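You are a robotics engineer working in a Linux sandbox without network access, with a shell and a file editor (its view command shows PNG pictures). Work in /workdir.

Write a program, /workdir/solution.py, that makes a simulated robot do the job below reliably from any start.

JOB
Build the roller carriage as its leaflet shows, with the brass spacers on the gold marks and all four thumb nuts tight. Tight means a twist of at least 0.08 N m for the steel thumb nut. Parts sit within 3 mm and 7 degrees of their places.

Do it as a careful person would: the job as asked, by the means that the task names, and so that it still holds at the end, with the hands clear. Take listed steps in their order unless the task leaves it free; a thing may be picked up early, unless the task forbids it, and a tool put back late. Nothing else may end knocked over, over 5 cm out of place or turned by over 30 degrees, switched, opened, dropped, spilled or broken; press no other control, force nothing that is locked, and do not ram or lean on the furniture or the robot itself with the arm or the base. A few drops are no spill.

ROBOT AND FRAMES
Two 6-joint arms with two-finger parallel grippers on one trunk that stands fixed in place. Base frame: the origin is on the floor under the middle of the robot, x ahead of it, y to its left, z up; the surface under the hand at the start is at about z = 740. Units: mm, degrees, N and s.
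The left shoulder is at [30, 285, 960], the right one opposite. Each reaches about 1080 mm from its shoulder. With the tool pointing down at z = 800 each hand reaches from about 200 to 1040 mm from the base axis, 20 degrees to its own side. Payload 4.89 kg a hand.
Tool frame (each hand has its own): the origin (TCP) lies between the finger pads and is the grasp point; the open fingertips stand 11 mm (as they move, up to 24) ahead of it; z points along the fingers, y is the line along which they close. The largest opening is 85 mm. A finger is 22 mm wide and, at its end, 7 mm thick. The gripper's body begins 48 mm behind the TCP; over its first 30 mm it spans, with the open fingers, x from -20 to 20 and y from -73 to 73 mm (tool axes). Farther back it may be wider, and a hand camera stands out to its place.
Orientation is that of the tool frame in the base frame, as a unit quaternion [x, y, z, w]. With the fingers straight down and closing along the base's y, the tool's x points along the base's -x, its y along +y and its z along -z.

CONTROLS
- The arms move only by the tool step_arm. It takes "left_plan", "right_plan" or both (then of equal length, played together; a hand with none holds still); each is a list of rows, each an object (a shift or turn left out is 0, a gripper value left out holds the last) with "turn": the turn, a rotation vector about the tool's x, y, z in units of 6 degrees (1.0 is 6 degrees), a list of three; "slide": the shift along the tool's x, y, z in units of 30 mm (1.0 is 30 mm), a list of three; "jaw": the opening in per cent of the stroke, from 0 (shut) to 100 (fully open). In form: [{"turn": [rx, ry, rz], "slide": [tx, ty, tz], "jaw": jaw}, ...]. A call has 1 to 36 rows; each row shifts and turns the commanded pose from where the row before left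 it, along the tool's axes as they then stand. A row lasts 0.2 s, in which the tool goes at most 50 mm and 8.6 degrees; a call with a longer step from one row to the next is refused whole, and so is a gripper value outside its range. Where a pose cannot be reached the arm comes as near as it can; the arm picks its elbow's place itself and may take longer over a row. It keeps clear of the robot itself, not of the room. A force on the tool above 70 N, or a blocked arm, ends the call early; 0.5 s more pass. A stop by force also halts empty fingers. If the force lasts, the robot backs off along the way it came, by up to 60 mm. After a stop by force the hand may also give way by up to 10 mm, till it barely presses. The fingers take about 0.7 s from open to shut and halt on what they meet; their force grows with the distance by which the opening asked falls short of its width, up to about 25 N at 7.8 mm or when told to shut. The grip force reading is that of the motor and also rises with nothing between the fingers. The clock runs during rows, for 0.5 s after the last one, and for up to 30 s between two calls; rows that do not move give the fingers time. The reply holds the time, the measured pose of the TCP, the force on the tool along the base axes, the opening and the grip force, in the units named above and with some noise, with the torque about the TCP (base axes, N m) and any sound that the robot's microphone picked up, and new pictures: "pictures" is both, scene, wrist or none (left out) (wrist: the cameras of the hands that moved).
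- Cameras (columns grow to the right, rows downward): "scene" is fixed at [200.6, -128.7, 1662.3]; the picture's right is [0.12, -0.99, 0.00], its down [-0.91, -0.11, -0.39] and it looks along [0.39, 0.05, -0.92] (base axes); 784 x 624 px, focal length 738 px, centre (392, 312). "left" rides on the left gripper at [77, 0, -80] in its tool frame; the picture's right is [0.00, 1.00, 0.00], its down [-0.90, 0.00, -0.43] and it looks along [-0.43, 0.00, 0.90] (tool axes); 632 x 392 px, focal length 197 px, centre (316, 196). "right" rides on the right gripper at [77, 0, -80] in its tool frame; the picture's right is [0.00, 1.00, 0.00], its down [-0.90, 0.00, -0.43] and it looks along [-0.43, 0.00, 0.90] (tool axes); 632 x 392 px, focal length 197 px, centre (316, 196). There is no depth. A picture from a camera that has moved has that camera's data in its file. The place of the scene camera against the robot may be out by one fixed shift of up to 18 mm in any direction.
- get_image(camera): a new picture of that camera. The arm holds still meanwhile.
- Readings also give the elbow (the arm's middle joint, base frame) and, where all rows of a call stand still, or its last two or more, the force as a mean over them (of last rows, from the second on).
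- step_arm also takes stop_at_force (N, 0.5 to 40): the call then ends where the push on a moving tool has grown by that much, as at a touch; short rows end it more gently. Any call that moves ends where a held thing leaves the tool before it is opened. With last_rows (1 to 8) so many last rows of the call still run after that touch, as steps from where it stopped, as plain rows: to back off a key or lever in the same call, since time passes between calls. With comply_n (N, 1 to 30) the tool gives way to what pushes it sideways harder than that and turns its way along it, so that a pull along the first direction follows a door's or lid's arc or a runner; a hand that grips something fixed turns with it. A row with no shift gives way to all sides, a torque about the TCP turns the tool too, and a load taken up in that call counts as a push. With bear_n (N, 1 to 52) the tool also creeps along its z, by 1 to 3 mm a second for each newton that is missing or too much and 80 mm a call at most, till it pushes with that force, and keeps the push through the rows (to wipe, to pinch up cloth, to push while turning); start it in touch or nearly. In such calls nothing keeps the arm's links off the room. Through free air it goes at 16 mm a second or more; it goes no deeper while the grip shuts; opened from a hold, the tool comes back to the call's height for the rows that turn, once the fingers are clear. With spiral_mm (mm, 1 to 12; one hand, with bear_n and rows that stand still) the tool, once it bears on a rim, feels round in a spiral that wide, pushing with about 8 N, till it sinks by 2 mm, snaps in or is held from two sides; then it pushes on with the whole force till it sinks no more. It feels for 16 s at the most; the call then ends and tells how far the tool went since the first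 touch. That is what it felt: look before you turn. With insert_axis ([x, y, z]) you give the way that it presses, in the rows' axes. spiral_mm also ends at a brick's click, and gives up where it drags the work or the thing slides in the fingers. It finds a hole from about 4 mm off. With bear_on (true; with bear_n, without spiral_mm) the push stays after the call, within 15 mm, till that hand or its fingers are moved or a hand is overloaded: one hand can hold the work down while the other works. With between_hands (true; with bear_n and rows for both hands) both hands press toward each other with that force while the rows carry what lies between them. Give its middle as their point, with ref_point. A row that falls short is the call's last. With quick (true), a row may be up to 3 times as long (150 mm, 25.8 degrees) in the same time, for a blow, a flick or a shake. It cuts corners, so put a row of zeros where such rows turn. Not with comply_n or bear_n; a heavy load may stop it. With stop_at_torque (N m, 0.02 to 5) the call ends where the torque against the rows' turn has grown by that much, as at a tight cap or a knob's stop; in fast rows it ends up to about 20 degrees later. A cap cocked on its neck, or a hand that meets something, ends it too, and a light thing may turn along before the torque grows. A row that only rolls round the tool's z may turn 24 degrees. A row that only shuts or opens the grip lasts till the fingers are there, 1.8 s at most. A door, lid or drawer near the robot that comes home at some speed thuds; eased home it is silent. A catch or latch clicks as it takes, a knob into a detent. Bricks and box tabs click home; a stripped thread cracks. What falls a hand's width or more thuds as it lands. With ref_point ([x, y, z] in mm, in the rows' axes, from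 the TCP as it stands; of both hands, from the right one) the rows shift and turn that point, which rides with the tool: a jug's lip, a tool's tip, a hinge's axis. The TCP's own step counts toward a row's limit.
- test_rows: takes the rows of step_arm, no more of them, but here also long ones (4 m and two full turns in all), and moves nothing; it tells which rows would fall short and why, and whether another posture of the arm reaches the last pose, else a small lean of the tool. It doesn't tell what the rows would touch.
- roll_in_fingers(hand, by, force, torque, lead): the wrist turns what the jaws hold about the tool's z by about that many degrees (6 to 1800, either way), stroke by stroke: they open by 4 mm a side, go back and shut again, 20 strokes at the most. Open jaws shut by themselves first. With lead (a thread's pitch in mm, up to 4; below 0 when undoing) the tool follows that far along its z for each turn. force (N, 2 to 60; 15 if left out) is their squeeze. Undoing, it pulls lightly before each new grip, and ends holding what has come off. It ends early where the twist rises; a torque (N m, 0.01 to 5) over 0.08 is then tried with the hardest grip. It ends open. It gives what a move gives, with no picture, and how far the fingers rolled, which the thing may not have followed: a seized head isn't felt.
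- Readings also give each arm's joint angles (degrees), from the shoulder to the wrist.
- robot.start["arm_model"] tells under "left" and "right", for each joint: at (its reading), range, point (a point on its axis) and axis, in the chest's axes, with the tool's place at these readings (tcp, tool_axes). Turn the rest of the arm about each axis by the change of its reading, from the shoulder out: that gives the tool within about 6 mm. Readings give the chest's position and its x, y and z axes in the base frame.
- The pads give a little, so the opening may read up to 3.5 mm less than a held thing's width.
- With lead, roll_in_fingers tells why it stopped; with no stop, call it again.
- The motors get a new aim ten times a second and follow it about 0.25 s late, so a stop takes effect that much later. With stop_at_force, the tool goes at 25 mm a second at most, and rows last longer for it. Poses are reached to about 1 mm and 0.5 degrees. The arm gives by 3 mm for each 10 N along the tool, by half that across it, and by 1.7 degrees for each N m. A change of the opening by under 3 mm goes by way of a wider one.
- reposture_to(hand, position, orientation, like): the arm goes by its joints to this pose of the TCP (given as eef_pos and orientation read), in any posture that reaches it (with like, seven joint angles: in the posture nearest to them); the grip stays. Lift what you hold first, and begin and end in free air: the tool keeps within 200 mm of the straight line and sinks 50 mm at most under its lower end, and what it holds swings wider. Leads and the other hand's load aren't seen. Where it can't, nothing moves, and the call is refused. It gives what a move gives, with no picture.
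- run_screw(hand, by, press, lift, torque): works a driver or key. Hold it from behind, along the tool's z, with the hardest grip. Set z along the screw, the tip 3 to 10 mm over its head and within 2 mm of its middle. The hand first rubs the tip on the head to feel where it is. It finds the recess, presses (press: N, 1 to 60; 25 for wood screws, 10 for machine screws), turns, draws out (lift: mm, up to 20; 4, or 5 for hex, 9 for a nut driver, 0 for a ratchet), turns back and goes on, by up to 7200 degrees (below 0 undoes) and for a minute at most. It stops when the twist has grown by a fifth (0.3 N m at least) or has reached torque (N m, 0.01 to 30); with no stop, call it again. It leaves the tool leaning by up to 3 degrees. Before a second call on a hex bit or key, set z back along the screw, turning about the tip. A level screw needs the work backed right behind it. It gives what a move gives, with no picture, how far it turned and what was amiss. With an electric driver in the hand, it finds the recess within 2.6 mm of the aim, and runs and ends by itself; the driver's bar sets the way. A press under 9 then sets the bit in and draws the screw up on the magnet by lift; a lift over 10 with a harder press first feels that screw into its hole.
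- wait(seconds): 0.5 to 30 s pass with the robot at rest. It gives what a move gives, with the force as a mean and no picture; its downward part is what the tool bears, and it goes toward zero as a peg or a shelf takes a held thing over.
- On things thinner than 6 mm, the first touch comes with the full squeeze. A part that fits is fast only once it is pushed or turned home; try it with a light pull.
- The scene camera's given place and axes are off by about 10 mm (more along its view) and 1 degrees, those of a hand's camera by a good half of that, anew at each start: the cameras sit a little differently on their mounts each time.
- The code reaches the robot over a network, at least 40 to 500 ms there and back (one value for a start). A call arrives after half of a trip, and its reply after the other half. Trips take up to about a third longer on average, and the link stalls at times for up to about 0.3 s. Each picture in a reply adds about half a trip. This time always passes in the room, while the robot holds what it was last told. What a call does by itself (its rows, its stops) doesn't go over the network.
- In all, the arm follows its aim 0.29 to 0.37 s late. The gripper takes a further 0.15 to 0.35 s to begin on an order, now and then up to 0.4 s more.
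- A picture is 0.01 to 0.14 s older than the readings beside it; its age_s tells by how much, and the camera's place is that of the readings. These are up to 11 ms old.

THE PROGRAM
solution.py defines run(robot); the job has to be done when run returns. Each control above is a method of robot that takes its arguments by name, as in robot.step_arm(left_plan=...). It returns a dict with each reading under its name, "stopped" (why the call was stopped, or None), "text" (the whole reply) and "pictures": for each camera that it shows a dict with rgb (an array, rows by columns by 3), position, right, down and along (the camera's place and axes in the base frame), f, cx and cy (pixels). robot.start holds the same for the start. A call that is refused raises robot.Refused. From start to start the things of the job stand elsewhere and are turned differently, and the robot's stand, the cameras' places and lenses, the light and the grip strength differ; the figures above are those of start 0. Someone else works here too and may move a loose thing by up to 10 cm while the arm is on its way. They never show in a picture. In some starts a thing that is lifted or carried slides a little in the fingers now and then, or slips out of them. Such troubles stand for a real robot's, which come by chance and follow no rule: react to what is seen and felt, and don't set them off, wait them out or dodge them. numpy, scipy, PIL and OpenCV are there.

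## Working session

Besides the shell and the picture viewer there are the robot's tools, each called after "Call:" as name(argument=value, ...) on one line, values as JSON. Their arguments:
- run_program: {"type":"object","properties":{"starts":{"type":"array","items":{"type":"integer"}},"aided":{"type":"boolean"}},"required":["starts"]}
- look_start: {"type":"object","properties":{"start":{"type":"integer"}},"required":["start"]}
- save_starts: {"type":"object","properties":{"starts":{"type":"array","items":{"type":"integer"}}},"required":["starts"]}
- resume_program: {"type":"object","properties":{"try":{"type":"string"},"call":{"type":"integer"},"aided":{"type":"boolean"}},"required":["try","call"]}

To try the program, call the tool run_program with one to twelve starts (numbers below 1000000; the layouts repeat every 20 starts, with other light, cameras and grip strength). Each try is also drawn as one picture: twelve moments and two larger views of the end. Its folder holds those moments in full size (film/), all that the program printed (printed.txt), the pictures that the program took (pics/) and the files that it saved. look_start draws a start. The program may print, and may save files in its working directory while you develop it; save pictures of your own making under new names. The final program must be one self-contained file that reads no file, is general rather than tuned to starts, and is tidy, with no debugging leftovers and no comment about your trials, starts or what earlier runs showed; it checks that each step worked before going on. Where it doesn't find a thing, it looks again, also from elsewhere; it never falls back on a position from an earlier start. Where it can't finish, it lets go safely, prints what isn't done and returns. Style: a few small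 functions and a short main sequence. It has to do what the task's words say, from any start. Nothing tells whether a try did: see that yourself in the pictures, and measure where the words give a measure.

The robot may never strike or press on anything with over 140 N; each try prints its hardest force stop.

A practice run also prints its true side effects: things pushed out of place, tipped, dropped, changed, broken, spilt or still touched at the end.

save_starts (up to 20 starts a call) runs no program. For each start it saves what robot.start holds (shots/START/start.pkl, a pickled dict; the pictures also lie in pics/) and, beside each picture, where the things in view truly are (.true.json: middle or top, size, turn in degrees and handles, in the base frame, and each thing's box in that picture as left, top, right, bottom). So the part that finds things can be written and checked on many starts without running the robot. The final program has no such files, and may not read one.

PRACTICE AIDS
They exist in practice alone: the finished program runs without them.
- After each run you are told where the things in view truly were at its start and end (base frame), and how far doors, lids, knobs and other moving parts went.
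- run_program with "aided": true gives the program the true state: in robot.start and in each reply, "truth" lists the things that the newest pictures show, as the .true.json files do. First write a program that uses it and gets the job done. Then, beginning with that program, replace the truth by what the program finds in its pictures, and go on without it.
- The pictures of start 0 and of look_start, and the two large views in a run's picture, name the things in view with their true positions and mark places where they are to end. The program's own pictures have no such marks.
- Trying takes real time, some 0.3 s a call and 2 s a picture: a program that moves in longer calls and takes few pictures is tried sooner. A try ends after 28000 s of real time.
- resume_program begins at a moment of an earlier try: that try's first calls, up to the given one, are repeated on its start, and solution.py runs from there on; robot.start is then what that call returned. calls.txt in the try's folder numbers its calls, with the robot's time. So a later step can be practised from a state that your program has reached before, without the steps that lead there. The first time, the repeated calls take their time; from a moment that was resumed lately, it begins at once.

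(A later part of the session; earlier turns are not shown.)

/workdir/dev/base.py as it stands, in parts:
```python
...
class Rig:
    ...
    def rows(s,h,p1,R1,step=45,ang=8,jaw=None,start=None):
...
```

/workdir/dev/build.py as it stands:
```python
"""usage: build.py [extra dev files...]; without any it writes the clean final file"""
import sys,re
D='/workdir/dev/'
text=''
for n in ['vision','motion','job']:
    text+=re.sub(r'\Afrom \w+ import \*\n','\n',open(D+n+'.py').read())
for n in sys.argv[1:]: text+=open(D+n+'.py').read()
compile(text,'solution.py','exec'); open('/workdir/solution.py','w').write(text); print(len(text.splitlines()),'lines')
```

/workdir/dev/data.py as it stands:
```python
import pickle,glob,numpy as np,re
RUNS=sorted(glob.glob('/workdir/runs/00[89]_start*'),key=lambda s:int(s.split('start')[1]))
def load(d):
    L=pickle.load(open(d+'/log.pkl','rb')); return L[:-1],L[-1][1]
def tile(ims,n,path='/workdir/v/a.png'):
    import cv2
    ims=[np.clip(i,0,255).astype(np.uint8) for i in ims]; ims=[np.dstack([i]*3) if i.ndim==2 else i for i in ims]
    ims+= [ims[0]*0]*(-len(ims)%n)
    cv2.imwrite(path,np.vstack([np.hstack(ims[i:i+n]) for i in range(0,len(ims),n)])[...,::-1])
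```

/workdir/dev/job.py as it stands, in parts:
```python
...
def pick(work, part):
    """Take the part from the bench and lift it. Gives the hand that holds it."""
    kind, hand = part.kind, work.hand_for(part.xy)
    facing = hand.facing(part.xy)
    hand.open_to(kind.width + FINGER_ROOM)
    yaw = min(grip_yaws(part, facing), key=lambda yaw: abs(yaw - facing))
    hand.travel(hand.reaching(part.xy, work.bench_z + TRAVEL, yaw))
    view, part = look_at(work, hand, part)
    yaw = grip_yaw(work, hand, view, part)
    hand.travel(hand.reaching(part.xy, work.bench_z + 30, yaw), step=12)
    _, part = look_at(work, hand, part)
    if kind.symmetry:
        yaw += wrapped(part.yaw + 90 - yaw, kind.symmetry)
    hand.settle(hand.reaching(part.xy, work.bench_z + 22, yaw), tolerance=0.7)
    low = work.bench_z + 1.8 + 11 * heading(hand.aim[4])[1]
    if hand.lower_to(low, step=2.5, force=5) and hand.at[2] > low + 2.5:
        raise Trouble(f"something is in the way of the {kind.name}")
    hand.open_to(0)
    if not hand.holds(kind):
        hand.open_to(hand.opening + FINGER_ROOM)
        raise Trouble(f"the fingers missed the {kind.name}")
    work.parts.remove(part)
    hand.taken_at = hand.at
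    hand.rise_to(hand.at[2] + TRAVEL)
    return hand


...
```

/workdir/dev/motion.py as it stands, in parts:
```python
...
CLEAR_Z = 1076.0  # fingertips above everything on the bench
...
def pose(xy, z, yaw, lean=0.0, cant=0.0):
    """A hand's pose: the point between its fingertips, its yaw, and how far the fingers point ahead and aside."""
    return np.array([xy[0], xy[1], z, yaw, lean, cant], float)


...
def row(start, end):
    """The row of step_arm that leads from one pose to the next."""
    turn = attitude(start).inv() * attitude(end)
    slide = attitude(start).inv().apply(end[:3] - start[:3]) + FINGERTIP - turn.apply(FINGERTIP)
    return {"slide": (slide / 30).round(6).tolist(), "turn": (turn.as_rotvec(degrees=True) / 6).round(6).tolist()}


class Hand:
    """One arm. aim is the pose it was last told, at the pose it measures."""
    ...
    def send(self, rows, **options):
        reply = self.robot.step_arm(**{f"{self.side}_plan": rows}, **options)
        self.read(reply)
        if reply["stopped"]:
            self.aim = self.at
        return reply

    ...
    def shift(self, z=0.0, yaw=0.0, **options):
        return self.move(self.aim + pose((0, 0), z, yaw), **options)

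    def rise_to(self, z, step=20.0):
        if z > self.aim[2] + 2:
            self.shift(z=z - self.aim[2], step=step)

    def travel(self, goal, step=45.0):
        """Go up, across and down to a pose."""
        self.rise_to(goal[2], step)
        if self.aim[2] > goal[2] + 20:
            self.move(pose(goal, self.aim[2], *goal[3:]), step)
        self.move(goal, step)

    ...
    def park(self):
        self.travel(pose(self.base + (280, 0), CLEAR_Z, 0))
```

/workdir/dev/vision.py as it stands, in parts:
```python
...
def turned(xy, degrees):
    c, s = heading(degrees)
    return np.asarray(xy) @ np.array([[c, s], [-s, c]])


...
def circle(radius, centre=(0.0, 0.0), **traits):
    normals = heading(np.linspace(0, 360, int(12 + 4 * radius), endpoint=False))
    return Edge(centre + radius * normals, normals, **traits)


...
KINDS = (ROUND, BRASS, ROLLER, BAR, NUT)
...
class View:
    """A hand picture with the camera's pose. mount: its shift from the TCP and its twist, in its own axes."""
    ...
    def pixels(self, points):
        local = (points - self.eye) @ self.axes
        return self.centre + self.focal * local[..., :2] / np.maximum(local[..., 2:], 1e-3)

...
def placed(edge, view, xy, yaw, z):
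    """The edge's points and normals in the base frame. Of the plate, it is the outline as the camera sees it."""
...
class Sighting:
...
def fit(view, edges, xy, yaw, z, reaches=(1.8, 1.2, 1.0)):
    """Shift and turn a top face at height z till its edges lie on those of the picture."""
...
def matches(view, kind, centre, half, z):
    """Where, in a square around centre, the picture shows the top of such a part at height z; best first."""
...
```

```bash
cd /workdir; sed -n '28,125p' runs/010_start6/log.txt | cut -c1-210 | grep -v "    T "
```

```text
[19 33s rt33]   . r 8r  at [648.98 -11.21 859.37  20.21  17.98   0.17] F [-0.8, -0.5, 0.6] Mz 0.0 w 0.0 g 20.7 j7 4.2 
[20 34s rt34]   . r 1r {'pictures': 'wrist'} at [648.93 -11.12 859.26  20.07  17.85   0.12] F [0.2, 0.9, 0.6] Mz -0.01 w 0.0 g 20.5 j7 4.2 
[21 36s rt36]   . r 8r  at [667.89  28.32 832.84  70.2   -0.01 -15.18] F [0.5, 0.0, -0.7] Mz -0.01 w 0.0 g 20.2 j7 -48.6 
[22 37s rt38]   . r 1r {'pictures': 'wrist'} at [667.06  28.32 832.42  70.04  -0.   -15.01] F [-0.7, 0.4, -0.1] Mz 0.0 w 0.0 g 20.0 j7 -48.6 
[23 40s rt41]   . r 10r  at [582.71  18.61 816.2  140.01  -0.18   0.19] F [0.2, -0.1, -0.1] Mz 0.01 w 0.0 g 20.6 j7 -111.3 
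[24 41s rt42]   . r 1r {'pictures': 'wrist'} at [582.86  18.53 816.1  139.87  -0.07   0.15] F [0.6, -0.9, -0.2] Mz -0.02 w 0.0 g 20.2 j7 -111.3 
[25 44s rt44]   . r 9r  at [577.23  48.46 835.9   80.1   -0.07   0.09] F [0.2, -0.3, -0.9] Mz -0.01 w 0.0 g 20.0 j7 -49.0 
[26 44s rt46]   . r 1r {'pictures': 'wrist'} at [577.23  48.46 835.9   80.18  -0.07   0.09] F [0.2, -0.2, 0.1] Mz -0.03 w 0.0 g 20.4 j7 -49.0 
[26 44s rt47] < calibrate [[ -1.48 -33.95 -99.56  -0.34   0.2   -0.05] 739.68 [632.54 -18.86] 332.55] 
[26 44s rt47] > mount [ round spacer@[-34. -40.]]
[26 44s rt47]  > locate [ round spacer [632.46 -18.87]]
[27 46s rt48]     . r 1r  at [579.    46.76 876.4   80.18  -0.06   0.25] F [0.7, 0.1, -0.8] Mz -0.02 w 0.0 g 20.1 j7 -49.2 
[28 48s rt50]     . r 6r  at [559.12   0.09 875.53  39.99   7.99  -0.15] F [0.8, -0.7, -0.1] Mz -0.02 w 0.0 g 20.5 j7 -12.5 
[29 49s rt51]     . r 1r {'pictures': 'wrist'} at [558.97   0.18 875.43  40.09   7.88  -0.18] F [0.3, -0.9, -0.1] Mz 0.01 w 0.0 g 20.1 j7 -12.6 
[29 49s rt55]  < locate <round spacer [550.18 -93.9 ] yaw -0.0 sup 0.96 gr [0.14 0.01]> 
[29 49s rt55]  > pick [ <round spacer [550.18 -93.9 ] yaw -0.0 sup 0.96 gr [0.14 0.01]>]
[30 55s rt59]     . r jaw32  at [558.97   0.18 875.43  40.09   7.88  -0.18] F [0.0, -0.6, 0.7] Mz -0.03 w 32.0 g 0.2 j7 -12.6 
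[31 56s rt60]     . r 3r  at [547.01 -89.55 876.1   30.02   0.2   -0.3 ] F [-0.4, 0.5, -0.8] Mz -0.03 w 32.0 g 0.0 j7 -9.2 
[32 57s rt61]     . r 2r  at [549.73 -91.02 812.5   30.13  -0.05  -0.25] F [-0.3, -0.1, -0.7] Mz 0.02 w 32.0 g 0.0 j7 -9.4 
[33 58s rt63]      . r 1r {'pictures': 'wrist'} at [549.58 -91.11 812.5   30.13   0.06  -0.22] F [0.5, -0.4, 0.4] Mz 0.0 w 32.0 g 0.0 j7 -9.4 
[33 58s rt64]   < look_at [ <round spacer [550.37 -93.92] yaw 0.0 sup 0.91 gr [0.01 0.15]>] 
[33 58s rt64]   < grip_yaw 30.00 
[34 60s rt65]     . r 1r  at [550.78 -92.21 812.6   30.13   0.06  -0.22] F [0.1, 0.8, -0.2] Mz 0.02 w 32.0 g 0.0 j7 -9.5 
[35 62s rt67]     . r 4r  at [548.23 -95.02 769.6   30.13  -0.05  -0.25] F [-0.8, 0.4, -0.6] Mz 0.0 w 32.0 g 0.1 j7 -9.7 
[36 63s rt68]      . r 1r {'pictures': 'wrist'} at [548.48 -95.01 769.7   30.13   0.06  -0.22] F [0.1, 0.6, 0.6] Mz 0.04 w 32.0 g 0.0 j7 -9.7 
[36 63s rt69]   < look_at [ <round spacer [550.7 -93.9] yaw 0.0 sup 0.86 gr [0.34 0.06]>] 
[36 63s rt69]   > settle [right [550.7  -93.9  761.68  30.     0.     0.  ]]
[37 65s rt71]      . r 3r  at [549.58 -95.11 761.3   30.13   0.06  -0.22] F [0.1, 0.1, -1.1] Mz 0.0 w 32.0 g 0.0 j7 -9.8 
[38 66s rt71]      . r 1r  at [550.53 -94.22 761.3   30.13  -0.28   0.16] F [-0.4, -0.6, 0.5] Mz -0.01 w 32.0 g 0.0 j7 -9.5 
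[39 68s rt74]     . r 8r {'stop_at_force': 5} at [551.08 -92.81 742.1   30.13  -0.17   0.19] F [0.2, -0.5, -0.4] Mz 0.01 w 32.0 g 0.0 j7 -9.4 
[40 70s rt75]     . r jaw0  at [551.08 -92.81 742.    30.13  -0.17   0.19] F [0.6, -0.1, -0.6] Mz -0.01 w 15.5 g 24.9 j7 -9.4 
[41 71s rt78]     . r 4r  at [550.53 -92.32 814.2   30.13  -0.28   0.16] F [-0.2, -0.2, -1.4] Mz 0.03 w 15.5 g 25.1 j7 -9.3 
[41 71s rt78]  < pick right 
[41 71s rt78]  > line_up [ right round spacer@[-34. -40.]]
[42 75s rt84]     . r 17r  at [584.7  -38.18 814.9  151.04  -0.42  -0.25] F [0.0, 0.6, 0.1] Mz 0.01 w 15.5 g 24.9 j7 -126.7 
[43 76s rt86]      . r 1r {'pictures': 'wrist'} at [584.72 -38.23 814.9  150.93  -0.39  -0.14] F [0.0, -0.4, -0.6] Mz -0.01 w 15.5 g 25.0 j7 -126.6 
[43 76s rt86]   < check_plate  < [632.51 -18.68] yaw 332.5 sup 0.85 gr [0.]>
[43 76s rt86]   < held_part <round spacer [585.41 -38.75] yaw 0.0 sup 0.57 gr [-0.26  0.1 ]> 
[43 76s rt86]   > settle [right [583.19 -37.94 808.   150.93  -0.17   0.19]]
[44 78s rt88]      . r 3r  at [583.92 -36.23 808.5  150.93  -0.39  -0.14] F [0.4, 0.2, 0.7] Mz 0.02 w 15.5 g 24.6 j7 -126.4 
[45 79s rt89]      . r 1r  at [582.42 -37.83 807.5  150.93  -0.16   0.28] F [0.1, -0.8, 0.4] Mz -0.02 w 15.5 g 24.9 j7 -126.7 
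[46 80s rt90]      . r 1r  at [584.12 -37.93 808.6  150.93  -0.16   0.28] F [1.0, 0.3, -0.8] Mz -0.03 w 15.5 g 25.2 j7 -126.8 
[47 81s rt92]      . r 1r  at [582.82 -38.03 807.4  150.93  -0.16   0.28] F [0.0, -0.3, 0.2] Mz 0.03 w 15.5 g 24.7 j7 -126.7 
[48 82s rt93]      . r 1r  at [583.82 -37.73 808.4  150.93  -0.16   0.28] F [-0.7, -0.1, 0.0] Mz -0.03 w 15.5 g 24.8 j7 -126.8 
[49 82s rt94]      . r 1r  at [582.42 -37.73 808.2  150.93  -0.16   0.28] F [-1.3, -0.2, -0.5] Mz -0.02 w 15.5 g 24.8 j7 -126.7 
[50 84s rt96]      . r 1r {'pictures': 'wrist'} at [582.42 -37.73 808.1  150.93  -0.16   0.28] F [0.4, -0.3, 0.2] Mz -0.03 w 15.5 g 24.9 j7 -126.7 
[50 84s rt96]   < check_plate  < [632.52 -18.68] yaw 332.5 sup 0.82 gr [-0.13]>
[50 84s rt96]   < held_part <round spacer [583.27 -38.09] yaw -0.0 sup 0.57 gr [-0.17  0.13]> 
[50 84s rt96]   > settle [right [583.04 -38.1  808.   150.93  -0.17   0.19]]
[51 84s rt98]      . r 1r  at [583.62 -38.23 808.4  150.93  -0.39  -0.14] F [0.1, 0.7, -0.4] Mz 0.0 w 15.5 g 24.6 j7 -126.6 
[52 86s rt99]      . r 1r  at [583.32 -39.03 807.2  150.93   0.25   0.05] F [-0.1, -0.3, -1.2] Mz 0.02 w 15.5 g 24.9 j7 -126.9 
[53 86s rt100]      . r 1r  at [582.32 -37.63 808.3  150.93  -0.16   0.28] F [0.8, 0.3, -0.7] Mz 0.02 w 15.5 g 24.9 j7 -126.7 
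[54 87s rt101]      . r 1r  at [583.42 -37.83 808.2  150.93  -0.16   0.28] F [-0.1, -0.1, 0.1] Mz -0.01 w 15.5 g 24.7 j7 -126.7 
[55 88s rt103]      . r 1r  at [582.12 -38.73 808.2  150.93  -0.16   0.28] F [-0.5, 0.4, 0.1] Mz 0.05 w 15.5 g 24.8 j7 -126.8 
[56 89s rt104]      . r 1r  at [583.92 -37.73 808.2  150.93  -0.16   0.28] F [0.9, -1.8, -1.3] Mz 0.01 w 15.5 g 24.8 j7 -126.7 
[57 90s rt106]      . r 1r {'pictures': 'wrist'} at [584.12 -37.83 808.1  150.93  -0.16   0.28] F [-0.5, -1.0, 0.5] Mz -0.02 w 15.5 g 24.8 j7 -126.8 
[57 90s rt106]   < check_plate  < [632.67 -18.82] yaw 332.5 sup 0.91 gr [-0.03]>
[57 90s rt106]   < held_part <round spacer [584.85 -38.38] yaw -0.0 sup 0.57 gr [-0.2   0.12]> 
[57 90s rt106]   > settle [right [583.33 -38.09 808.   150.93  -0.17   0.19]]
[58 91s rt107]      . r 1r  at [583.7  -38.08 807.2  150.93  -0.42  -0.25] F [-0.2, -0.1, 0.4] Mz -0.04 w 15.5 g 24.5 j7 -126.6 
[59 92s rt108]      . r 1r  at [583.12 -37.83 807.2  150.93  -0.16   0.28] F [0.6, 0.7, -0.4] Mz -0.01 w 15.5 g 24.6 j7 -126.7 
[60 93s rt109]      . r 1r  at [583.82 -37.93 808.9  150.93  -0.16   0.28] F [0.3, -0.3, -0.3] Mz -0.04 w 15.5 g 23.9 j7 -126.8 
[61 94s rt110]      . r 1r  at [582.72 -38.93 808.1  150.93  -0.16   0.28] F [-0.1, -0.5, 0.3] Mz -0.01 w 15.5 g 24.7 j7 -126.8 
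[62 95s rt111]      . r 1r  at [583.82 -37.83 808.   150.93  -0.16   0.28] F [-0.4, -0.4, 0.6] Mz 0.01 w 15.5 g 24.2 j7 -126.8 
[63 96s rt112]      . r 1r  at [582.72 -37.93 807.9  150.93  -0.16   0.28] F [-0.3, 1.1, 0.8] Mz -0.01 w 15.5 g 24.6 j7 -126.7 
[64 97s rt114]      . r 1r {'pictures': 'wrist'} at [582.72 -37.93 807.9  150.93  -0.16   0.28] F [0.5, 0.1, 0.3] Mz 0.03 w 15.5 g 24.7 j7 -126.7 
[64 97s rt114]   < check_plate  < [632.46 -18.92] yaw 332.6 sup 0.86 gr [-0.05]>
[64 97s rt114]   < held_part <round spacer [583.57 -38.34] yaw -0.0 sup 0.53 gr [-0.19  0.12]> 
[64 97s rt114]   > settle [right [583.   -38.34 808.   150.93  -0.17   0.19]]
[65 98s rt115]      . r 1r  at [582.92 -37.93 806.8  150.93  -0.16   0.28] F [0.1, -0.3, -0.3] Mz 0.02 w 15.5 g 24.8 j7 -126.7 
[66 99s rt116]      . r 1r  at [583.33 -38.88 808.7  150.93  -0.36  -0.02] F [-0.8, -0.4, -0.2] Mz 0.02 w 15.5 g 24.6 j7 -126.7 
[67 100s rt118]      . r 1r  at [582.08 -38.5  807.7  150.93   0.17   0.19] F [0.0, -0.5, 0.4] Mz -0.01 w 15.5 g 24.5 j7 -126.8 
[68 101s rt119]      . r 1r  at [583.56 -37.54 807.8  150.93  -0.28   0.31] F [-0.9, -0.2, 0.1] Mz 0.01 w 15.5 g 25.0 j7 -126.7 
[69 102s rt120]      . r 1r  at [583.28 -38.6  807.9  150.93  -0.25   0.42] F [0.3, 0.1, -0.1] Mz -0.01 w 15.5 g 24.9 j7 -126.8 
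[70 103s rt121]      . r 1r  at [582.46 -38.74 807.8  150.93  -0.5   -0.11] F [-0.3, 0.5, 0.2] Mz 0.01 w 15.5 g 24.7 j7 -126.6 
[70 103s rt121]  > slide_on [right round spacer@[-34. -40.]]
[71 109s rt129]     . r 29r {'stop_at_force': 5} at [582.78 -38.49 754.1  150.93  -0.06  -0.22] F [0.5, -0.6, -0.2] Mz -0.02 w 15.5 g 24.8 j7 -126.7 
[72 111s rt131]     . r jaw26  at [582.78 -38.49 754.1  150.93  -0.06  -0.22] F [-0.3, 0.3, -1.1] Mz 0.02 w 25.7 g 0.0 j7 -126.7 
[73 113s rt132]    . r 6r  at [582.83 -39.56 812.8  150.93  -0.14  -0.08] F [-0.2, -0.3, -0.9] Mz -0.01 w 26.1 g 0.1 j7 -126.8 
[73 113s rt132]  > is_seated [ round spacer@[-34. -40.]]
[74 114s rt134]      . r 1r {'pictures': 'wrist'} at [582.78 -39.59 812.5  150.93  -0.06  -0.22] F [-0.4, 0.2, 0.2] Mz 0.03 w 26.1 g 0.1 j7 -126.8 
[74 114s rt134]   < check_plate  < [632.42 -18.87] yaw 332.5 sup 0.86 gr [-0.03]>
[74 114s rt134]  < is_seated True 
[74 114s rt134] > mount [ round spacer@[-34.  40.]]
[74 114s rt134]  > locate [ round spacer [632.42 -18.87]]
```

```bash
cd /workdir && for s in 6 8; do echo == $s; grep -B3 "! held_part\|! check_plate\|held thing" runs/010_start$s/log.txt | cut -c1-230; done
```

```text
== 6
[160 262s rt305]      . r 1r {'pictures': 'wrist'} at [583.09 -36.05 813.1  151.04  -0.22   0.53] F [0.5, 0.0, -0.3] Mz -0.02 w 31.9 g 24.1 j7 -126.8 
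[160 262s rt305]        T [('plate', [633.0, -18.0, 770.0], -27.0, 0), ('space', [584.0, -39.0, 756.0], 137.0, 0), ('rolle', [583.0, -36.0, 817.0], -91.0, 0)]
[160 262s rt305]   < check_plate  < [632.97 -18.33] yaw 332.9 sup 0.84 gr [-0.05]>
[160 262s rt305]    ! held_part Trouble('the guide roller has slipped')
--
[206 369s rt458]      . r 1r {'pictures': 'wrist'} at [622.18  36.28 815.3  102.02   0.53  -0.43] F [0.3, -0.4, -0.5] Mz -0.01 w 30.7 g 24.8 j7 -73.8 
[206 369s rt458]        T [('plate', [633.0, -16.0, 770.0], -28.0, 0), ('space', [622.0, 35.0, 756.0], 117.0, 0), ('rolle', [622.0, 37.0, 819.0], -62.0, 0)]
[206 369s rt458]   < check_plate  < [632.79 -16.49] yaw 332.0 sup 0.68 gr [-0.13]>
[206 369s rt458]    ! held_part Trouble('the guide roller has slipped')
== 8
[141 271s rt321]      . l 1r {'pictures': 'wrist'} at [562.34 197.7  811.9   91.3   -0.     0.32] F [-0.5, 0.7, 0.1] Mz -0.01 w 16.8 g 44.2 j7 101.0 
[141 271s rt321]        T [('plate', [565.0, 145.0, 770.0], 43.0, 0), ('space', [562.0, 198.0, 817.0], -59.0, 0)]
[141 271s rt321]   < check_plate  < [565.08 145.16] yaw 43.6 sup 0.83 gr [-0.03]>
[141 271s rt321]    ! held_part Trouble('the brass spacer has slipped')
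--
[206 404s rt475]      . l 1r {'pictures': 'wrist'} at [616.59 140.16 815.7   -6.42   0.02   0.34] F [-0.4, 0.3, -1.0] Mz 0.0 w 31.2 g 42.5 j7 7.7 
[206 404s rt475]        T [('plate', [565.0, 145.0, 770.0], 43.0, 0), ('rolle', [617.0, 140.0, 819.0], -24.0, 0), ('space', [617.0, 139.0, 756.0], 83.0, 0)]
[206 404s rt475]   < check_plate  < [564.69 145.49] yaw 43.4 sup 0.73 gr [-0.12]>
[206 404s rt475]    ! held_part Trouble('the guide roller has slipped')
--
[226 441s rt516]      . l 1r {'pictures': 'wrist'} at [616.61 139.45 814.6   -6.19  -0.23  -0.1 ] F [-0.1, 0.4, 0.0] Mz -0.04 w 31.7 g 43.9 j7 8.2 
[226 441s rt516]        T [('plate', [565.0, 145.0, 770.0], 43.0, 0), ('space', [617.0, 139.0, 756.0], 83.0, 0), ('rolle', [617.0, 139.0, 818.0], 120.0, 0)]
[226 441s rt517]   < check_plate  < [564.92 145.4 ] yaw 43.4 sup 0.71 gr [-0.06]>
[226 441s rt517]    ! held_part Trouble('the guide roller has slipped')
--
[248 483s rt565]      . l 1r {'pictures': 'wrist'} at [616.86 139.11 813.4   -6.42  -0.34   0.02] F [-1.2, -0.8, 0.3] Mz 0.03 w 31.3 g 43.7 j7 7.9 
[248 483s rt565]        T [('plate', [565.0, 145.0, 770.0], 43.0, 0), ('rolle', [617.0, 139.0, 818.0], -24.0, 0), ('space', [617.0, 139.0, 756.0], 83.0, 0)]
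[248 483s rt565]   < check_plate  < [565.04 145.35] yaw 43.4 sup 0.74 gr [-0.2]>
[248 483s rt565]    ! held_part Trouble('the guide roller has slipped')
--
[293 578s rt675]     . l 4r  at [826.63 129.1  813.4  -20.04   0.15   0.21] F [0.3, 0.1, 0.0] Mz -0.02 w 0.1 g 31.7 j7 -8.7 
[293 578s rt675]  < pick left 
[293 578s rt675]  > line_up [ left guide roller@[34. 40.]]
[294 578s rt676]     . l 15r  at [826.53 129.3  813.3  -19.92   0.15   0.21] F [-1.2, 0.5, 0.5] Mz 0.02 w 0.1 g 31.9 j7 -8.6 row 1 (left hand): the held thing left the tool; the commanded pose is now the measured one
[294 578s rt676]   ! line_up Trouble('stopped in row 1 (left hand): the held thing left the tool; the commanded pose is now the measured one')
--
[312 617s rt720]      . l 1r {'pictures': 'wrist'} at [563.   197.67 814.3   90.81   0.16   0.  ] F [-0.1, 0.1, -0.6] Mz 0.01 w 31.7 g 44.3 j7 100.7 
[312 617s rt720]        T [('plate', [565.0, 145.0, 770.0], 43.0, 0), ('rolle', [563.0, 197.0, 818.0], -129.0, 0)]
[312 617s rt720]   < check_plate  < [565.09 145.33] yaw 43.4 sup 0.68 gr [-0.11]>
[312 617s rt720]    ! held_part Trouble('the guide roller has slipped')
--
[467 916s rt1177]      . r 1r {'pictures': 'wrist'} at [ 610.92   -0.15 1075.15   -0.02   20.04   -0.12] F [-0.3, -0.4, -0.3] Mz -0.03 w 19.4 g 43.7 j7 28.3 
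[467 916s rt1177]        T [('plate', [566.0, 148.0, 770.0], 43.0, 0), ('bar', [591.0, 171.0, 775.0], 43.0, 6), ('nut', [608.0, 0.0, 1083.0], -46.0, 19)]
[467 916s rt1178]    < find_plate < [566.55 149.39] yaw 42.2 sup 0.49 gr [0.21]> 
[467 916s rt1178]    ! check_plate Trouble('the plate has been moved')
```

```bash
cd /workdir && cat >> dev/data.py <<'E'
def views(d,where=None):
    import cv2
    from vision import View
    for e in pickle.load(open(f'/workdir/runs/{d}/views.pkl','rb')):
        if where is None or where(e):
            e['view']=View(dict(e['picture'],rgb=cv2.imdecode(e['picture']['rgb'],1)),e['tcp'],e['mount']); e['run']=d; yield e
E
cat > dev/t7.py <<'E'
from job import *; from data import *
import sys
np.set_printoptions(suppress=True,precision=2,linewidth=190)
K={k.name:k for k in KINDS}; ims=[]
for d in sys.argv[1:]:
    last=None
    for e in views(d,lambda e:e['stack'][-4:-1]==['line_up','check_plate','look'] or e['stack'][-3:]==['line_up','check_plate','look']):
        if last is not None and (e['taken_at']==last).all(): continue
        last=e['taken_at']; k=K[e['step'][0]]; v=e['view']; top=e['at'][2]-e['taken_at'][2]+e['bench_z']+k.height
        f=matches(v,k,e['at'],12,top); s=f[0] if f else Sighting(e['at'][:2],0,0,np.zeros(2))
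        s2=fit(v,k.edges,s.xy,s.yaw,top)
        print(d,e['call'],k.name,round(s.support,2),round(s2.support,2),s.growth,turned(s.xy-e['at'][:2],-e['at'][3]))
        im=cv2.resize(v.rgb[150:260,261:371],None,fx=2,fy=2,interpolation=cv2.INTER_CUBIC)
        for ed in k.edges:
            for p in v.pixels(placed(ed,v,s.xy,s.yaw,top)[0])[::3]: cv2.circle(im,tuple(np.round((p-[261,150])*2+.5).astype(int).tolist()),0,(255,0,0),-1)
        cv2.putText(im,f"{e['call']} {s.support:.2f}",(2,14),0,.5,(255,255,0),1); ims.append(im)
tile(ims,8)
E
python3 dev/t7.py 010_start6 010_start8
```

```text
010_start6 43 round spacer 0.57 0.51 [-0.26  0.1 ] [-0.86  0.12]
010_start6 88 round spacer 0.5 0.52 [-0.33  0.06] [-0.63 -0.13]
010_start6 110 brass spacer 0.83 0.77 [ 0.2  -0.32] [0.44 0.03]
010_start6 132 brass spacer 0.75 0.7 [ 0.   -0.13] [-0.49 -0.04]
010_start6 160 guide roller 0.5 0.57 [ 0.23  0.01 -0.08] [0.09 0.08]
010_start6 178 guide roller 0.54 0.59 [ 0.46 -0.14 -0.04] [-0.23 -0.03]
010_start6 206 guide roller 0.47 0.49 [0.06 0.1  0.11] [1.12 0.07]
010_start6 226 guide roller 0.51 0.51 [-0.08  0.06  0.  ] [-0.43  0.11]
010_start6 246 guide roller 0.6 0.7 [ 0.61 -0.33  0.2 ] [-0.49 -0.01]
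010_start6 270 guide roller 0.54 0.59 [ 0.6  -0.26 -0.05] [-0.6  -0.05]
010_start6 292 bridge bar 0.77 0.72 [-0.04 -0.08 -0.04] [0.04 0.06]
010_start6 323 bridge bar 0.81 0.73 [-0.02 -0.19 -0.06] [ 1.11 -0.04]
010_start6 360 thumb nut 0.64 0.53 [ 0.21 -0.  ] [0.35 0.14]
010_start6 384 thumb nut 0.64 0.65 [-0.    0.09] [ 0.5  -0.07]
010_start6 409 thumb nut 0.92 0.95 [ 0.42 -0.09] [-0.68  0.04]
010_start6 456 thumb nut 0.83 0.8 [ 0.48 -0.04] [1.18 0.03]
010_start8 42 round spacer 0.96 0.97 [0.43 0.05] [1.09 0.24]
010_start8 68 round spacer 0.71 0.65 [ 0.48 -0.09] [1.28 0.26]
010_start8 118 brass spacer 0.76 0.69 [-0.1  -0.08] [-0.2   0.04]
010_start8 141 brass spacer 0 0.74 [0. 0.] [0. 0.]
010_start8 163 guide roller 0.59 0.65 [ 0.42 -0.33 -0.33] [0.04 0.3 ]
010_start8 185 guide roller 0.65 0.69 [ 0.5  -0.25  0.31] [-0.39  0.23]
010_start8 206 guide roller 0 0.57 [0. 0.] [0. 0.]
010_start8 226 guide roller 0.46 0.53 [ 0.52 -0.48  0.07] [0.46 0.11]
010_start8 248 guide roller 0.47 0.52 [ 0.28 -0.46  0.37] [ 0.86 -0.05]
010_start8 271 guide roller 0.5 0.55 [ 0.41 -0.46  0.21] [0.44 0.05]
010_start8 312 guide roller 0.49 0.51 [-0.14 -0.04  0.26] [-0.2   0.23]
010_start8 341 guide roller 0.51 0.53 [-0.05 -0.04  0.18] [0.22 0.26]
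010_start8 368 bridge bar 0.78 0.69 [-0.04 -0.16 -0.14] [0.59 0.24]
010_start8 403 bridge bar 0.79 0.66 [ 0.3  -0.29 -0.39] [-1.44  0.35]
010_start8 424 thumb nut 0.98 0.99 [0.25 0.04] [1.8  0.32]
010_start8 457 thumb nut 0.75 0.72 [ 0.23 -0.12] [0.47 0.26]
010_start8 488 thumb nut 0.74 0.72 [ 0.29 -0.15] [0.84 0.29]
010_start8 514 thumb nut 0.81 0.73 [ 0.26 -0.03] [0.74 0.32]
010_start8 537 thumb nut 0.62 0.64 [-0.09  0.14] [-1.35  0.08]
```

View /workdir/v/a.png

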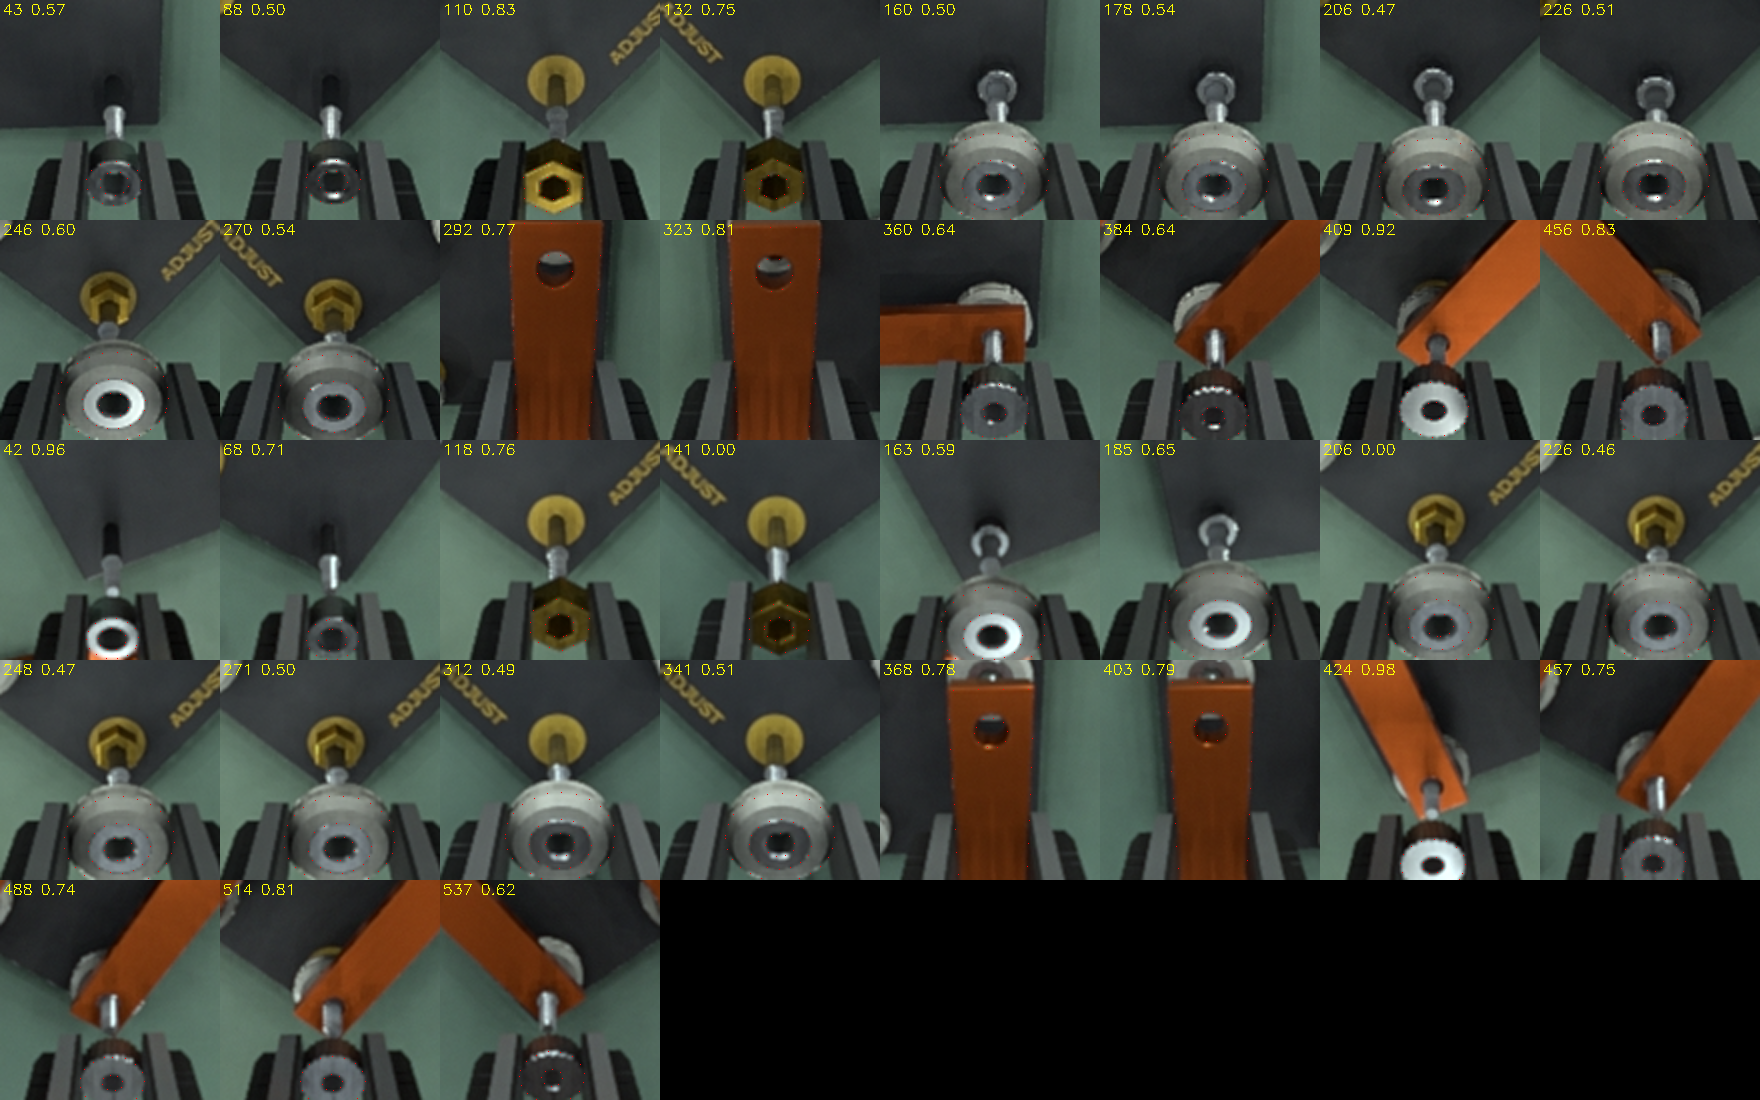

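```bash
cd /workdir && for s in 6 8; do echo == $s; grep -A5 "> slide_on" runs/010_start$s/log.txt | grep "slide_on\|stop_at\|bear" | sed 's/; the commanded.*//; s/the force on the tool changed by as much as was asked/FORCE/; s/{.*}//; s/ Mz.*j7//' | cut -c1-200; done; grep -A6 "^\[29[12] " runs/010_start8/log.txt | head -3 | cut -c1-200;  grep -A2 "^\[46[12] " runs/010_start8/log.txt | cut -c1-250
```

```text
== 6
[70 103s rt121]  > slide_on [right round spacer@[-34. -40.]]
[71 109s rt129]     . r 29r  at [582.78 -38.49 754.1  150.93  -0.06  -0.22] F [0.5, -0.6, -0.2] -126.7 
[94 143s rt168]  > slide_on [right round spacer@[-34.  40.]]
[95 150s rt176]     . r 28r  at [620.84  32.78 753.1  102.82   0.63   0.23] F [-0.6, 0.2, 0.5] -74.8 row 28 (right hand): FORCE
[115 182s rt214]  > slide_on [right brass spacer@[ 34. -40.]]
[116 189s rt223]     . r 29r  at [644.7  -68.82 751.6  -77.02   0.11  -0.23] F [-0.2, 0.0, 0.5] 96.7 row 29 (right hand): FORCE
[143 227s rt266]  > slide_on [right brass spacer@[34. 40.]]
[144 234s rt275]     . r 29r  at [681.81   1.49 752.9   22.84   0.63  -0.22] F [0.5, 2.1, 1.2] 1.0 
[188 314s rt362]  > slide_on [right guide roller@[-34. -40.]]
[189 317s rt367]     . r 22r  at [584.7  -38.   782.2  151.04  -0.42   0.23] F [-0.7, 0.2, 0.0] -126.8 row 15 (right hand): FORCE
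[190 336s rt420]     . r 1r  at [583.76 -35.56 762.6  151.29  -0.72  -0.05] F [-6.4, -3.6, 8.7] -126.7 
[229 413s rt510]  > slide_on [right guide roller@[-34.  40.]]
[230 419s rt517]     . r 23r  at [621.6   35.5  765.4  102.02  -0.    -0.  ] F [-0.6, -0.1, 0.6] -73.6 
[253 453s rt555]  > slide_on [right guide roller@[ 34. -40.]]
[254 455s rt557]     . r 23r  at [645.3 -67.2 800.9 -77.5  -0.   -0. ] F [0.4, -0.6, 0.4] 97.3 row 6 (right hand): FORCE
[255 461s rt569]     . r 1r  at [644.14 -68.67 764.1  -77.41  -0.57   0.02] F [0.4, 0.7, 1.2] 96.9 row 1 (right hand): it sank and bears again, or is held from two sides
[276 494s rt606]  > slide_on [right guide roller@[34. 40.]]
[277 499s rt614]     . r 22r  at [682.57   3.21 763.1   21.68   0.07   0.25] F [-0.5, 0.3, 0.2] 2.4 
[298 531s rt648]  > slide_on [right bridge bar@[-34.  -0.]]
[299 536s rt655]     . r 17r  at [602.84  -0.76 775.    62.42  -0.49   0.37] F [0.1, 0.7, 0.3] -35.8 row 17 (right hand): FORCE
[342 608s rt741]  > slide_on [right bridge bar@[34. -0.]]
[343 613s rt748]     . r 17r  at [662.9  -33.32 776.4   62.01  -0.35  -0.08] F [-2.1, 1.2, 0.1] -40.1 
[367 650s rt797]  > slide_on [right thumb nut@[-34. -40.]]
[368 653s rt807]     . r 9r  at [584.61 -36.05 791.2  151.18  -0.2   -0.3 ] F [0.2, -0.1, -0.2] -126.8 row 9 (right hand): FORCE
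[391 687s rt853]  > slide_on [right thumb nut@[-34.  40.]]
[392 689s rt860]     . r 9r  at [618.17  34.86 801.1  102.18  -0.07  -0.09] F [0.0, -0.2, 0.7] -73.7 row 6 (right hand): FORCE
[393 697s rt918]     . r 1r  at [620.86  34.13 789.6  102.18   0.09  -0.07] F [0.9, 0.3, 0.2] -73.9 row 1 (right hand): it sank and bears again, or is held from two sides
[436 750s rt994]  > slide_on [right thumb nut@[ 34. -40.]]
[437 752s rt1001]     . r 10r  at [647.18 -69.13 802.   -77.09   0.18   0.59] F [0.3, 0.3, 0.2] 96.6 row 7 (right hand): FORCE
[438 758s rt1046]     . r 1r  at [644.77 -68.46 790.2  -77.09   0.02   0.57] F [-0.6, -0.1, 0.5] 96.8 row 1 (right hand): it sank and bears again, or is held from two sides
[478 808s rt1107]  > slide_on [right thumb nut@[34. 40.]]
[479 810s rt1114]     . r 10r  at [682.3   1.2 801.3  22.6  -0.   -0. ] F [0.0, -1.4, 0.9] 1.2 row 7 (right hand): FORCE
[480 815s rt1156]     . r 1r  at [680.54   3.06 790.    22.6    0.13  -0.09] F [1.2, -0.8, -0.8] 1.4 row 1 (right hand): it sank and bears again, or is held from two sides
== 8
[51 85s rt106]  > slide_on [right round spacer@[-34. -40.]]
[52 92s rt114]     . r 29r  at [567.81  93.43 751.8  -69.64   0.16   0.03] F [-0.2, -0.4, 1.0] 104.3 row 29 (right hand): FORCE
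[75 129s rt156]  > slide_on [right round spacer@[-34.  40.]]
[76 136s rt165]     . r 29r  at [513.68 150.57 752.4  166.22   0.16  -0.6 ] F [-0.8, 1.6, 0.2] -125.2 
[118 219s rt258]  > slide_on [left brass spacer@[ 34. -40.]]
[119 227s rt267]     . l 32r  at [617.55 139.35 752.    -6.65   0.11  -0.12] F [0.3, 0.6, -0.5] 7.8 row 32 (left hand): FORCE
[165 324s rt379]  > slide_on [right guide roller@[-34. -40.]]
[166 329s rt387]     . r 23r  at [567.65  92.78 764.2  -69.64  -0.13  -0.19] F [0.9, -2.9, 0.5] 104.2 
[188 369s rt433]  > slide_on [left guide roller@[-34.  40.]]
[189 375s rt440]     . l 23r  at [ 512.14  150.88  764.3  -145.34    0.29   -0.15] F [0.2, 0.5, 0.0] -129.5 
[271 526s rt616]  > slide_on [left guide roller@[ 34. -40.]]
[272 533s rt625]     . l 26r  at [616.91 139.46 763.5   -6.07  -0.45   0.14] F [0.5, -0.1, 0.2] 8.2 row 26 (left hand): FORCE
[348 700s rt820]  > slide_on [left guide roller@[34. 40.]]
[349 705s rt826]     . l 23r  at [562.23 197.7  764.9   91.13   0.    -0.16] F [-0.4, -0.1, -0.3] 100.8 
[385 759s rt888]  > slide_on [right bridge bar@[-34.  -0.]]
[386 763s rt894]     . r 17r  at [541.03 121.84 782.9  133.33  -0.32   0.14] F [0.0, 0.1, -0.8] -95.6 row 16 (right hand): FORCE
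[387 781s rt977]     . r 1r  at [541.67 125.11 775.4  133.08  -0.45  -0.18] F [-5.9, -4.4, 6.4] -95.0 
[407 813s rt1015]  > slide_on [right bridge bar@[34. -0.]]
[408 817s rt1024]     . r 17r  at [589.93 172.1  786.4  133.33   0.29   0.38] F [1.6, -1.2, 0.5] -95.0 row 14 (right hand): FORCE
[409 821s rt1039]     . r 1r  at [591.03 171.2  776.8  132.97  -0.72   0.06] F [0.1, -0.1, 1.6] -94.4 row 1 (right hand): it sank and bears again, or is held from two sides
[440 864s rt1095]  > slide_on [right thumb nut@[-34. -40.]]
[441 866s rt1101]     . r 9r  at [568.24  97.57 800.5  -69.48   0.09  -0.07] F [-0.3, -1.0, 0.2] 104.5 row 7 (right hand): FORCE
[442 870s rt1120]     . r 1r  at [567.94  96.57 790.5  -69.48   0.09  -0.07] F [0.5, 0.3, 0.8] 104.4 row 1 (right hand): it sank and bears again, or is held from two sides
[497 970s rt1229]  > slide_on [right thumb nut@[-34.  40.]]
[498 972s rt1238]     . r 9r  at [513.95 153.74 791.8  166.79  -0.1    0.13] F [-0.1, 0.6, -0.2] -125.7 row 9 (right hand): FORCE
[516 1002s rt1271]  > slide_on [right thumb nut@[ 34. -40.]]
[517 1005s rt1279]     . r 9r  at [617.   141.31 791.3   -6.65  -0.22   0.24] F [-0.3, 1.1, 0.0] 42.1 row 9 (right hand): FORCE
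[540 1044s rt1328]  > slide_on [right thumb nut@[34. 40.]]
[541 1046s rt1335]     . r 10r  at [563.24 201.46 800.8   94.78  -0.57   0.06] F [-0.4, -1.5, 0.1] -53.3 row 7 (right hand): FORCE
[542 1065s rt1488]     . r 1r  at [561.81 204.3  789.8   93.65  -0.74   0.22] F [-5.3, -5.2, 9.5] -51.7 
[291 574s rt672]     . l 8r {'stop_at_force': 5} at [826.43 128.7  741.9  -20.04   0.15   0.21] F [-0.7, -0.7, -0.6] Mz 0.03 w 48.0 g 0.2 j7 -8.6 
[292 576s rt674]     . l jaw0  at [826.33 128.7  742.   -20.04   0.15   0.21] F [-0.8, -0.5, 0.3] Mz -0.01 w 31.9 g 43.6 j7 -8.6 
[293 578s rt675]     . l 4r  at [826.63 129.1  813.4  -20.04   0.15   0.21] F [0.3, 0.1, 0.0] Mz -0.02 w 0.1 g 31.7 j7 -8.7 
[461 903s rt1161]      . r 1r {'pictures': 'wrist'} at [512.53 153.5  807.7  166.9   -0.17  -0.44] F [-0.3, -0.3, 0.4] Mz 0.0 w 19.4 g 44.1 j7 -125.6 
[461 903s rt1161]        T [('plate', [566.0, 148.0, 770.0], 43.0, 0), ('space', [514.0, 154.0, 756.0], -87.0, 0), ('rolle', [514.0, 154.0, 768.0], -161.0, 0), ('bar', [591.0, 171.0, 775.0], 43.0, 6), ('nut', [512.0, 154.0, 813.0], 124.0, 0)]
[462 904s rt1163]      . r jaw0  at [512.53 153.4  807.7  166.9   -0.17  -0.44] F [0.3, 0.0, -0.8] Mz 0.02 w 19.4 g 44.0 j7 -125.6 
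[463 906s rt1166]      . r 6r  at [ 511.93  153.3  1075.2   166.9    -0.17   -0.44] F [0.4, 0.2, -0.7] Mz -0.02 w 19.4 g 43.8 j7 -125.6 
[464 912s rt1172]      . r 23r  at [ 430.3     0.4  1075.7     0.34   -0.      0.23] F [-0.1, -0.7, -0.6] Mz 0.02 w 19.4 g 44.2 j7 34.6 
```

```bash
cd /workdir && cat > dev/x_motion.py <<'E'
def run(robot):
    np.set_printoptions(suppress=True, precision=1, linewidth=250)
    out=open('m.txt','w')
    l=Hand(robot,'left'); l.rise_to(CLEAR_Z); l.park()
    h=Hand(robot,'right'); h.travel(pose((560,-120),880,30)); h.shift(z=.3)
    def trial(name,zs,n=6,axis=2,**k):
        E=[]
        for i in range(n):
            s=-1 if i%2==0 else 1; rows=[]
            for z in zs:
                g=h.aim.copy(); g[axis]+=s*z; rows.append(row(h.aim,g)); h.aim=g
            h.send(rows,**k); E.append((h.at-h.aim)[:3])
        E=np.array(E); print(f'{name:14}','sd',E.std(0).round(2),*E,file=out)
    trial('0.02',[.02]); trial('0.1',[.1]); trial('0.4',[.4]); trial('1',[1]); trial('2',[2]); trial('5',[5]); trial('20',[20])
    trial('2x10',[2]*10); trial('2x10 guarded',[2]*10,stop_at_force=5); trial('1x20',[1]*20); trial('.5x20',[.5]*20);trial('2x28',[2]*28,4)
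    trial('20+.1',[20,.1]); trial('20+.1x3',[20,.1,.1,.1]); trial('20+.1x8',[20]+[.1]*8); trial('40x2',[40,40]); trial('ease',[40,20,10,5,2,1,.5,.2])
    trial('yaw7x5',[7]*5,axis=3); trial('yaw23x4',[23]*4,axis=3)
E
python3 dev/build.py x_motion
```

```text
793 lines
```

Call:
run_program(starts=[6,9], aided=true)

```text
start 6: the program ran to its end; ended at 237 s after 117 calls; force stops 0; side effects: none; picture: runs/011_start6/film.png
truly, at the start (base frame, mm): black carriage plate middle [632.0, -19.0, 770.0], turned -27.0 degrees; round spacer middle [362.0, 90.0, 746.0], turned 77.0 degrees; white guide roller middle [493.0, 43.0, 746.0], turned 106.0 degrees; round spacer middle [551.0, -94.0, 746.0], turned 20.0 degrees; white guide roller middle [473.0, 136.0, 746.0], turned 48.0 degrees; brass spacer middle [595.0, -228.0, 746.0], turned -98.0 degrees; white guide roller middle [645.0, -269.0, 746.0], turned 166.0 degrees; brass spacer middle [575.0, 91.0, 746.0], turned -40.0 degrees; white guide roller middle [700.0, -182.0, 746.0], turned 138.0 degrees; orange bridge bar middle [317.0, -46.0, 744.0], turned -126.0 degrees; orange bridge bar middle [489.0, -215.0, 744.0], turned -163.0 degrees; steel thumb nut middle [836.0, -117.0, 747.0], turned -118.0 degrees; steel thumb nut middle [387.0, -139.0, 747.0], turned -16.0 degrees; steel thumb nut middle [535.0, -172.0, 747.0], turned -35.0 degrees; steel thumb nut middle [489.0, -120.0, 747.0], turned 160.0 degrees; roller carriage leaflet middle [799.0, 166.0, 873.0], turned -45.0 degrees
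truly, at the end (base frame, mm): black carriage plate middle [632.0, -19.0, 770.0], turned -27.0 degrees; round spacer middle [362.0, 90.0, 746.0], turned 77.0 degrees; white guide roller middle [493.0, 43.0, 746.0], turned 106.0 degrees; round spacer middle [551.0, -94.0, 746.0], turned 20.0 degrees; white guide roller middle [473.0, 136.0, 746.0], turned 48.0 degrees; brass spacer middle [595.0, -228.0, 746.0], turned -98.0 degrees; white guide roller middle [645.0, -269.0, 746.0], turned 166.0 degrees; brass spacer middle [575.0, 91.0, 746.0], turned -40.0 degrees; white guide roller middle [700.0, -182.0, 746.0], turned 138.0 degrees; orange bridge bar middle [317.0, -46.0, 744.0], turned -126.0 degrees; orange bridge bar middle [489.0, -215.0, 744.0], turned -163.0 degrees; steel thumb nut middle [836.0, -117.0, 747.0], turned -118.0 degrees; steel thumb nut middle [387.0, -139.0, 747.0], turned -16.0 degrees; steel thumb nut middle [535.0, -172.0, 747.0], turned -35.0 degrees; steel thumb nut middle [489.0, -120.0, 747.0], turned 160.0 degrees; flat spares box inner wall middle [720.0, -296.0, 741.0], turned to 0.0 degrees (shut 90.0, open 0.0)
truly, parts that move: flat spares box right front ear turns from 90 (shut) to 0 (open) degrees: -0 at the start, -0 to -0 on the way, -0 at the end; flat spares box inner wall turns from 90 (shut) to 0 (open) degrees: 0 at the start, 0 to 0 on the way, 0 at the end

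start 9: the program ran to its end; ended at 246 s after 117 calls; force stops 0; side effects: none; picture: runs/011_start9/film.png
truly, at the start (base frame, mm): black carriage plate middle [670.0, -39.0, 770.0], turned -8.0 degrees; round spacer middle [554.0, -83.0, 746.0], turned 68.0 degrees; white guide roller middle [430.0, -138.0, 746.0], turned 45.0 degrees; round spacer middle [517.0, -51.0, 746.0], turned 171.0 degrees; white guide roller middle [555.0, 42.0, 746.0], turned 163.0 degrees; brass spacer middle [582.0, -199.0, 746.0], turned -170.0 degrees; white guide roller middle [523.0, -183.0, 746.0], turned -161.0 degrees; brass spacer middle [593.0, -128.0, 746.0], turned 31.0 degrees; white guide roller middle [484.0, 64.0, 746.0], turned -44.0 degrees; orange bridge bar middle [513.0, 168.0, 744.0], turned -90.0 degrees; orange bridge bar middle [671.0, -268.0, 744.0], turned -15.0 degrees; steel thumb nut middle [588.0, 85.0, 747.0], turned 113.0 degrees; steel thumb nut middle [429.0, 118.0, 747.0], turned 6.0 degrees; steel thumb nut middle [834.0, -66.0, 747.0], turned 121.0 degrees; steel thumb nut middle [693.0, -178.0, 747.0], turned 64.0 degrees; flat spares box right front ear middle [725.0, -364.0, 741.0], turned to -0.0 degrees (shut 90.0, open 0.0)
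truly, at the end (base frame, mm): black carriage plate middle [670.0, -39.0, 770.0], turned -8.0 degrees; round spacer middle [554.0, -83.0, 746.0], turned 68.0 degrees; white guide roller middle [430.0, -138.0, 746.0], turned 45.0 degrees; round spacer middle [517.0, -51.0, 746.0], turned 171.0 degrees; white guide roller middle [555.0, 42.0, 746.0], turned 163.0 degrees; brass spacer middle [582.0, -199.0, 746.0], turned -170.0 degrees; white guide roller middle [523.0, -183.0, 746.0], turned -161.0 degrees; brass spacer middle [593.0, -128.0, 746.0], turned 31.0 degrees; white guide roller middle [484.0, 64.0, 746.0], turned -44.0 degrees; orange bridge bar middle [513.0, 168.0, 744.0], turned -90.0 degrees; orange bridge bar middle [671.0, -268.0, 744.0], turned -15.0 degrees; steel thumb nut middle [588.0, 85.0, 747.0], turned 113.0 degrees; steel thumb nut middle [429.0, 118.0, 747.0], turned 6.0 degrees; steel thumb nut middle [834.0, -66.0, 747.0], turned 121.0 degrees; steel thumb nut middle [693.0, -178.0, 747.0], turned 64.0 degrees; flat spares box inner wall middle [756.0, -261.0, 741.0], turned to 0.0 degrees (shut 90.0, open 0.0)
truly, parts that move: flat spares box right front ear turns from 90 (shut) to 0 (open) degrees: -0 at the start, -0 to -0 on the way, -0 at the end; flat spares box inner wall turns from 90 (shut) to 0 (open) degrees: 0 at the start, 0 to 0 on the way, 0 at the end
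```

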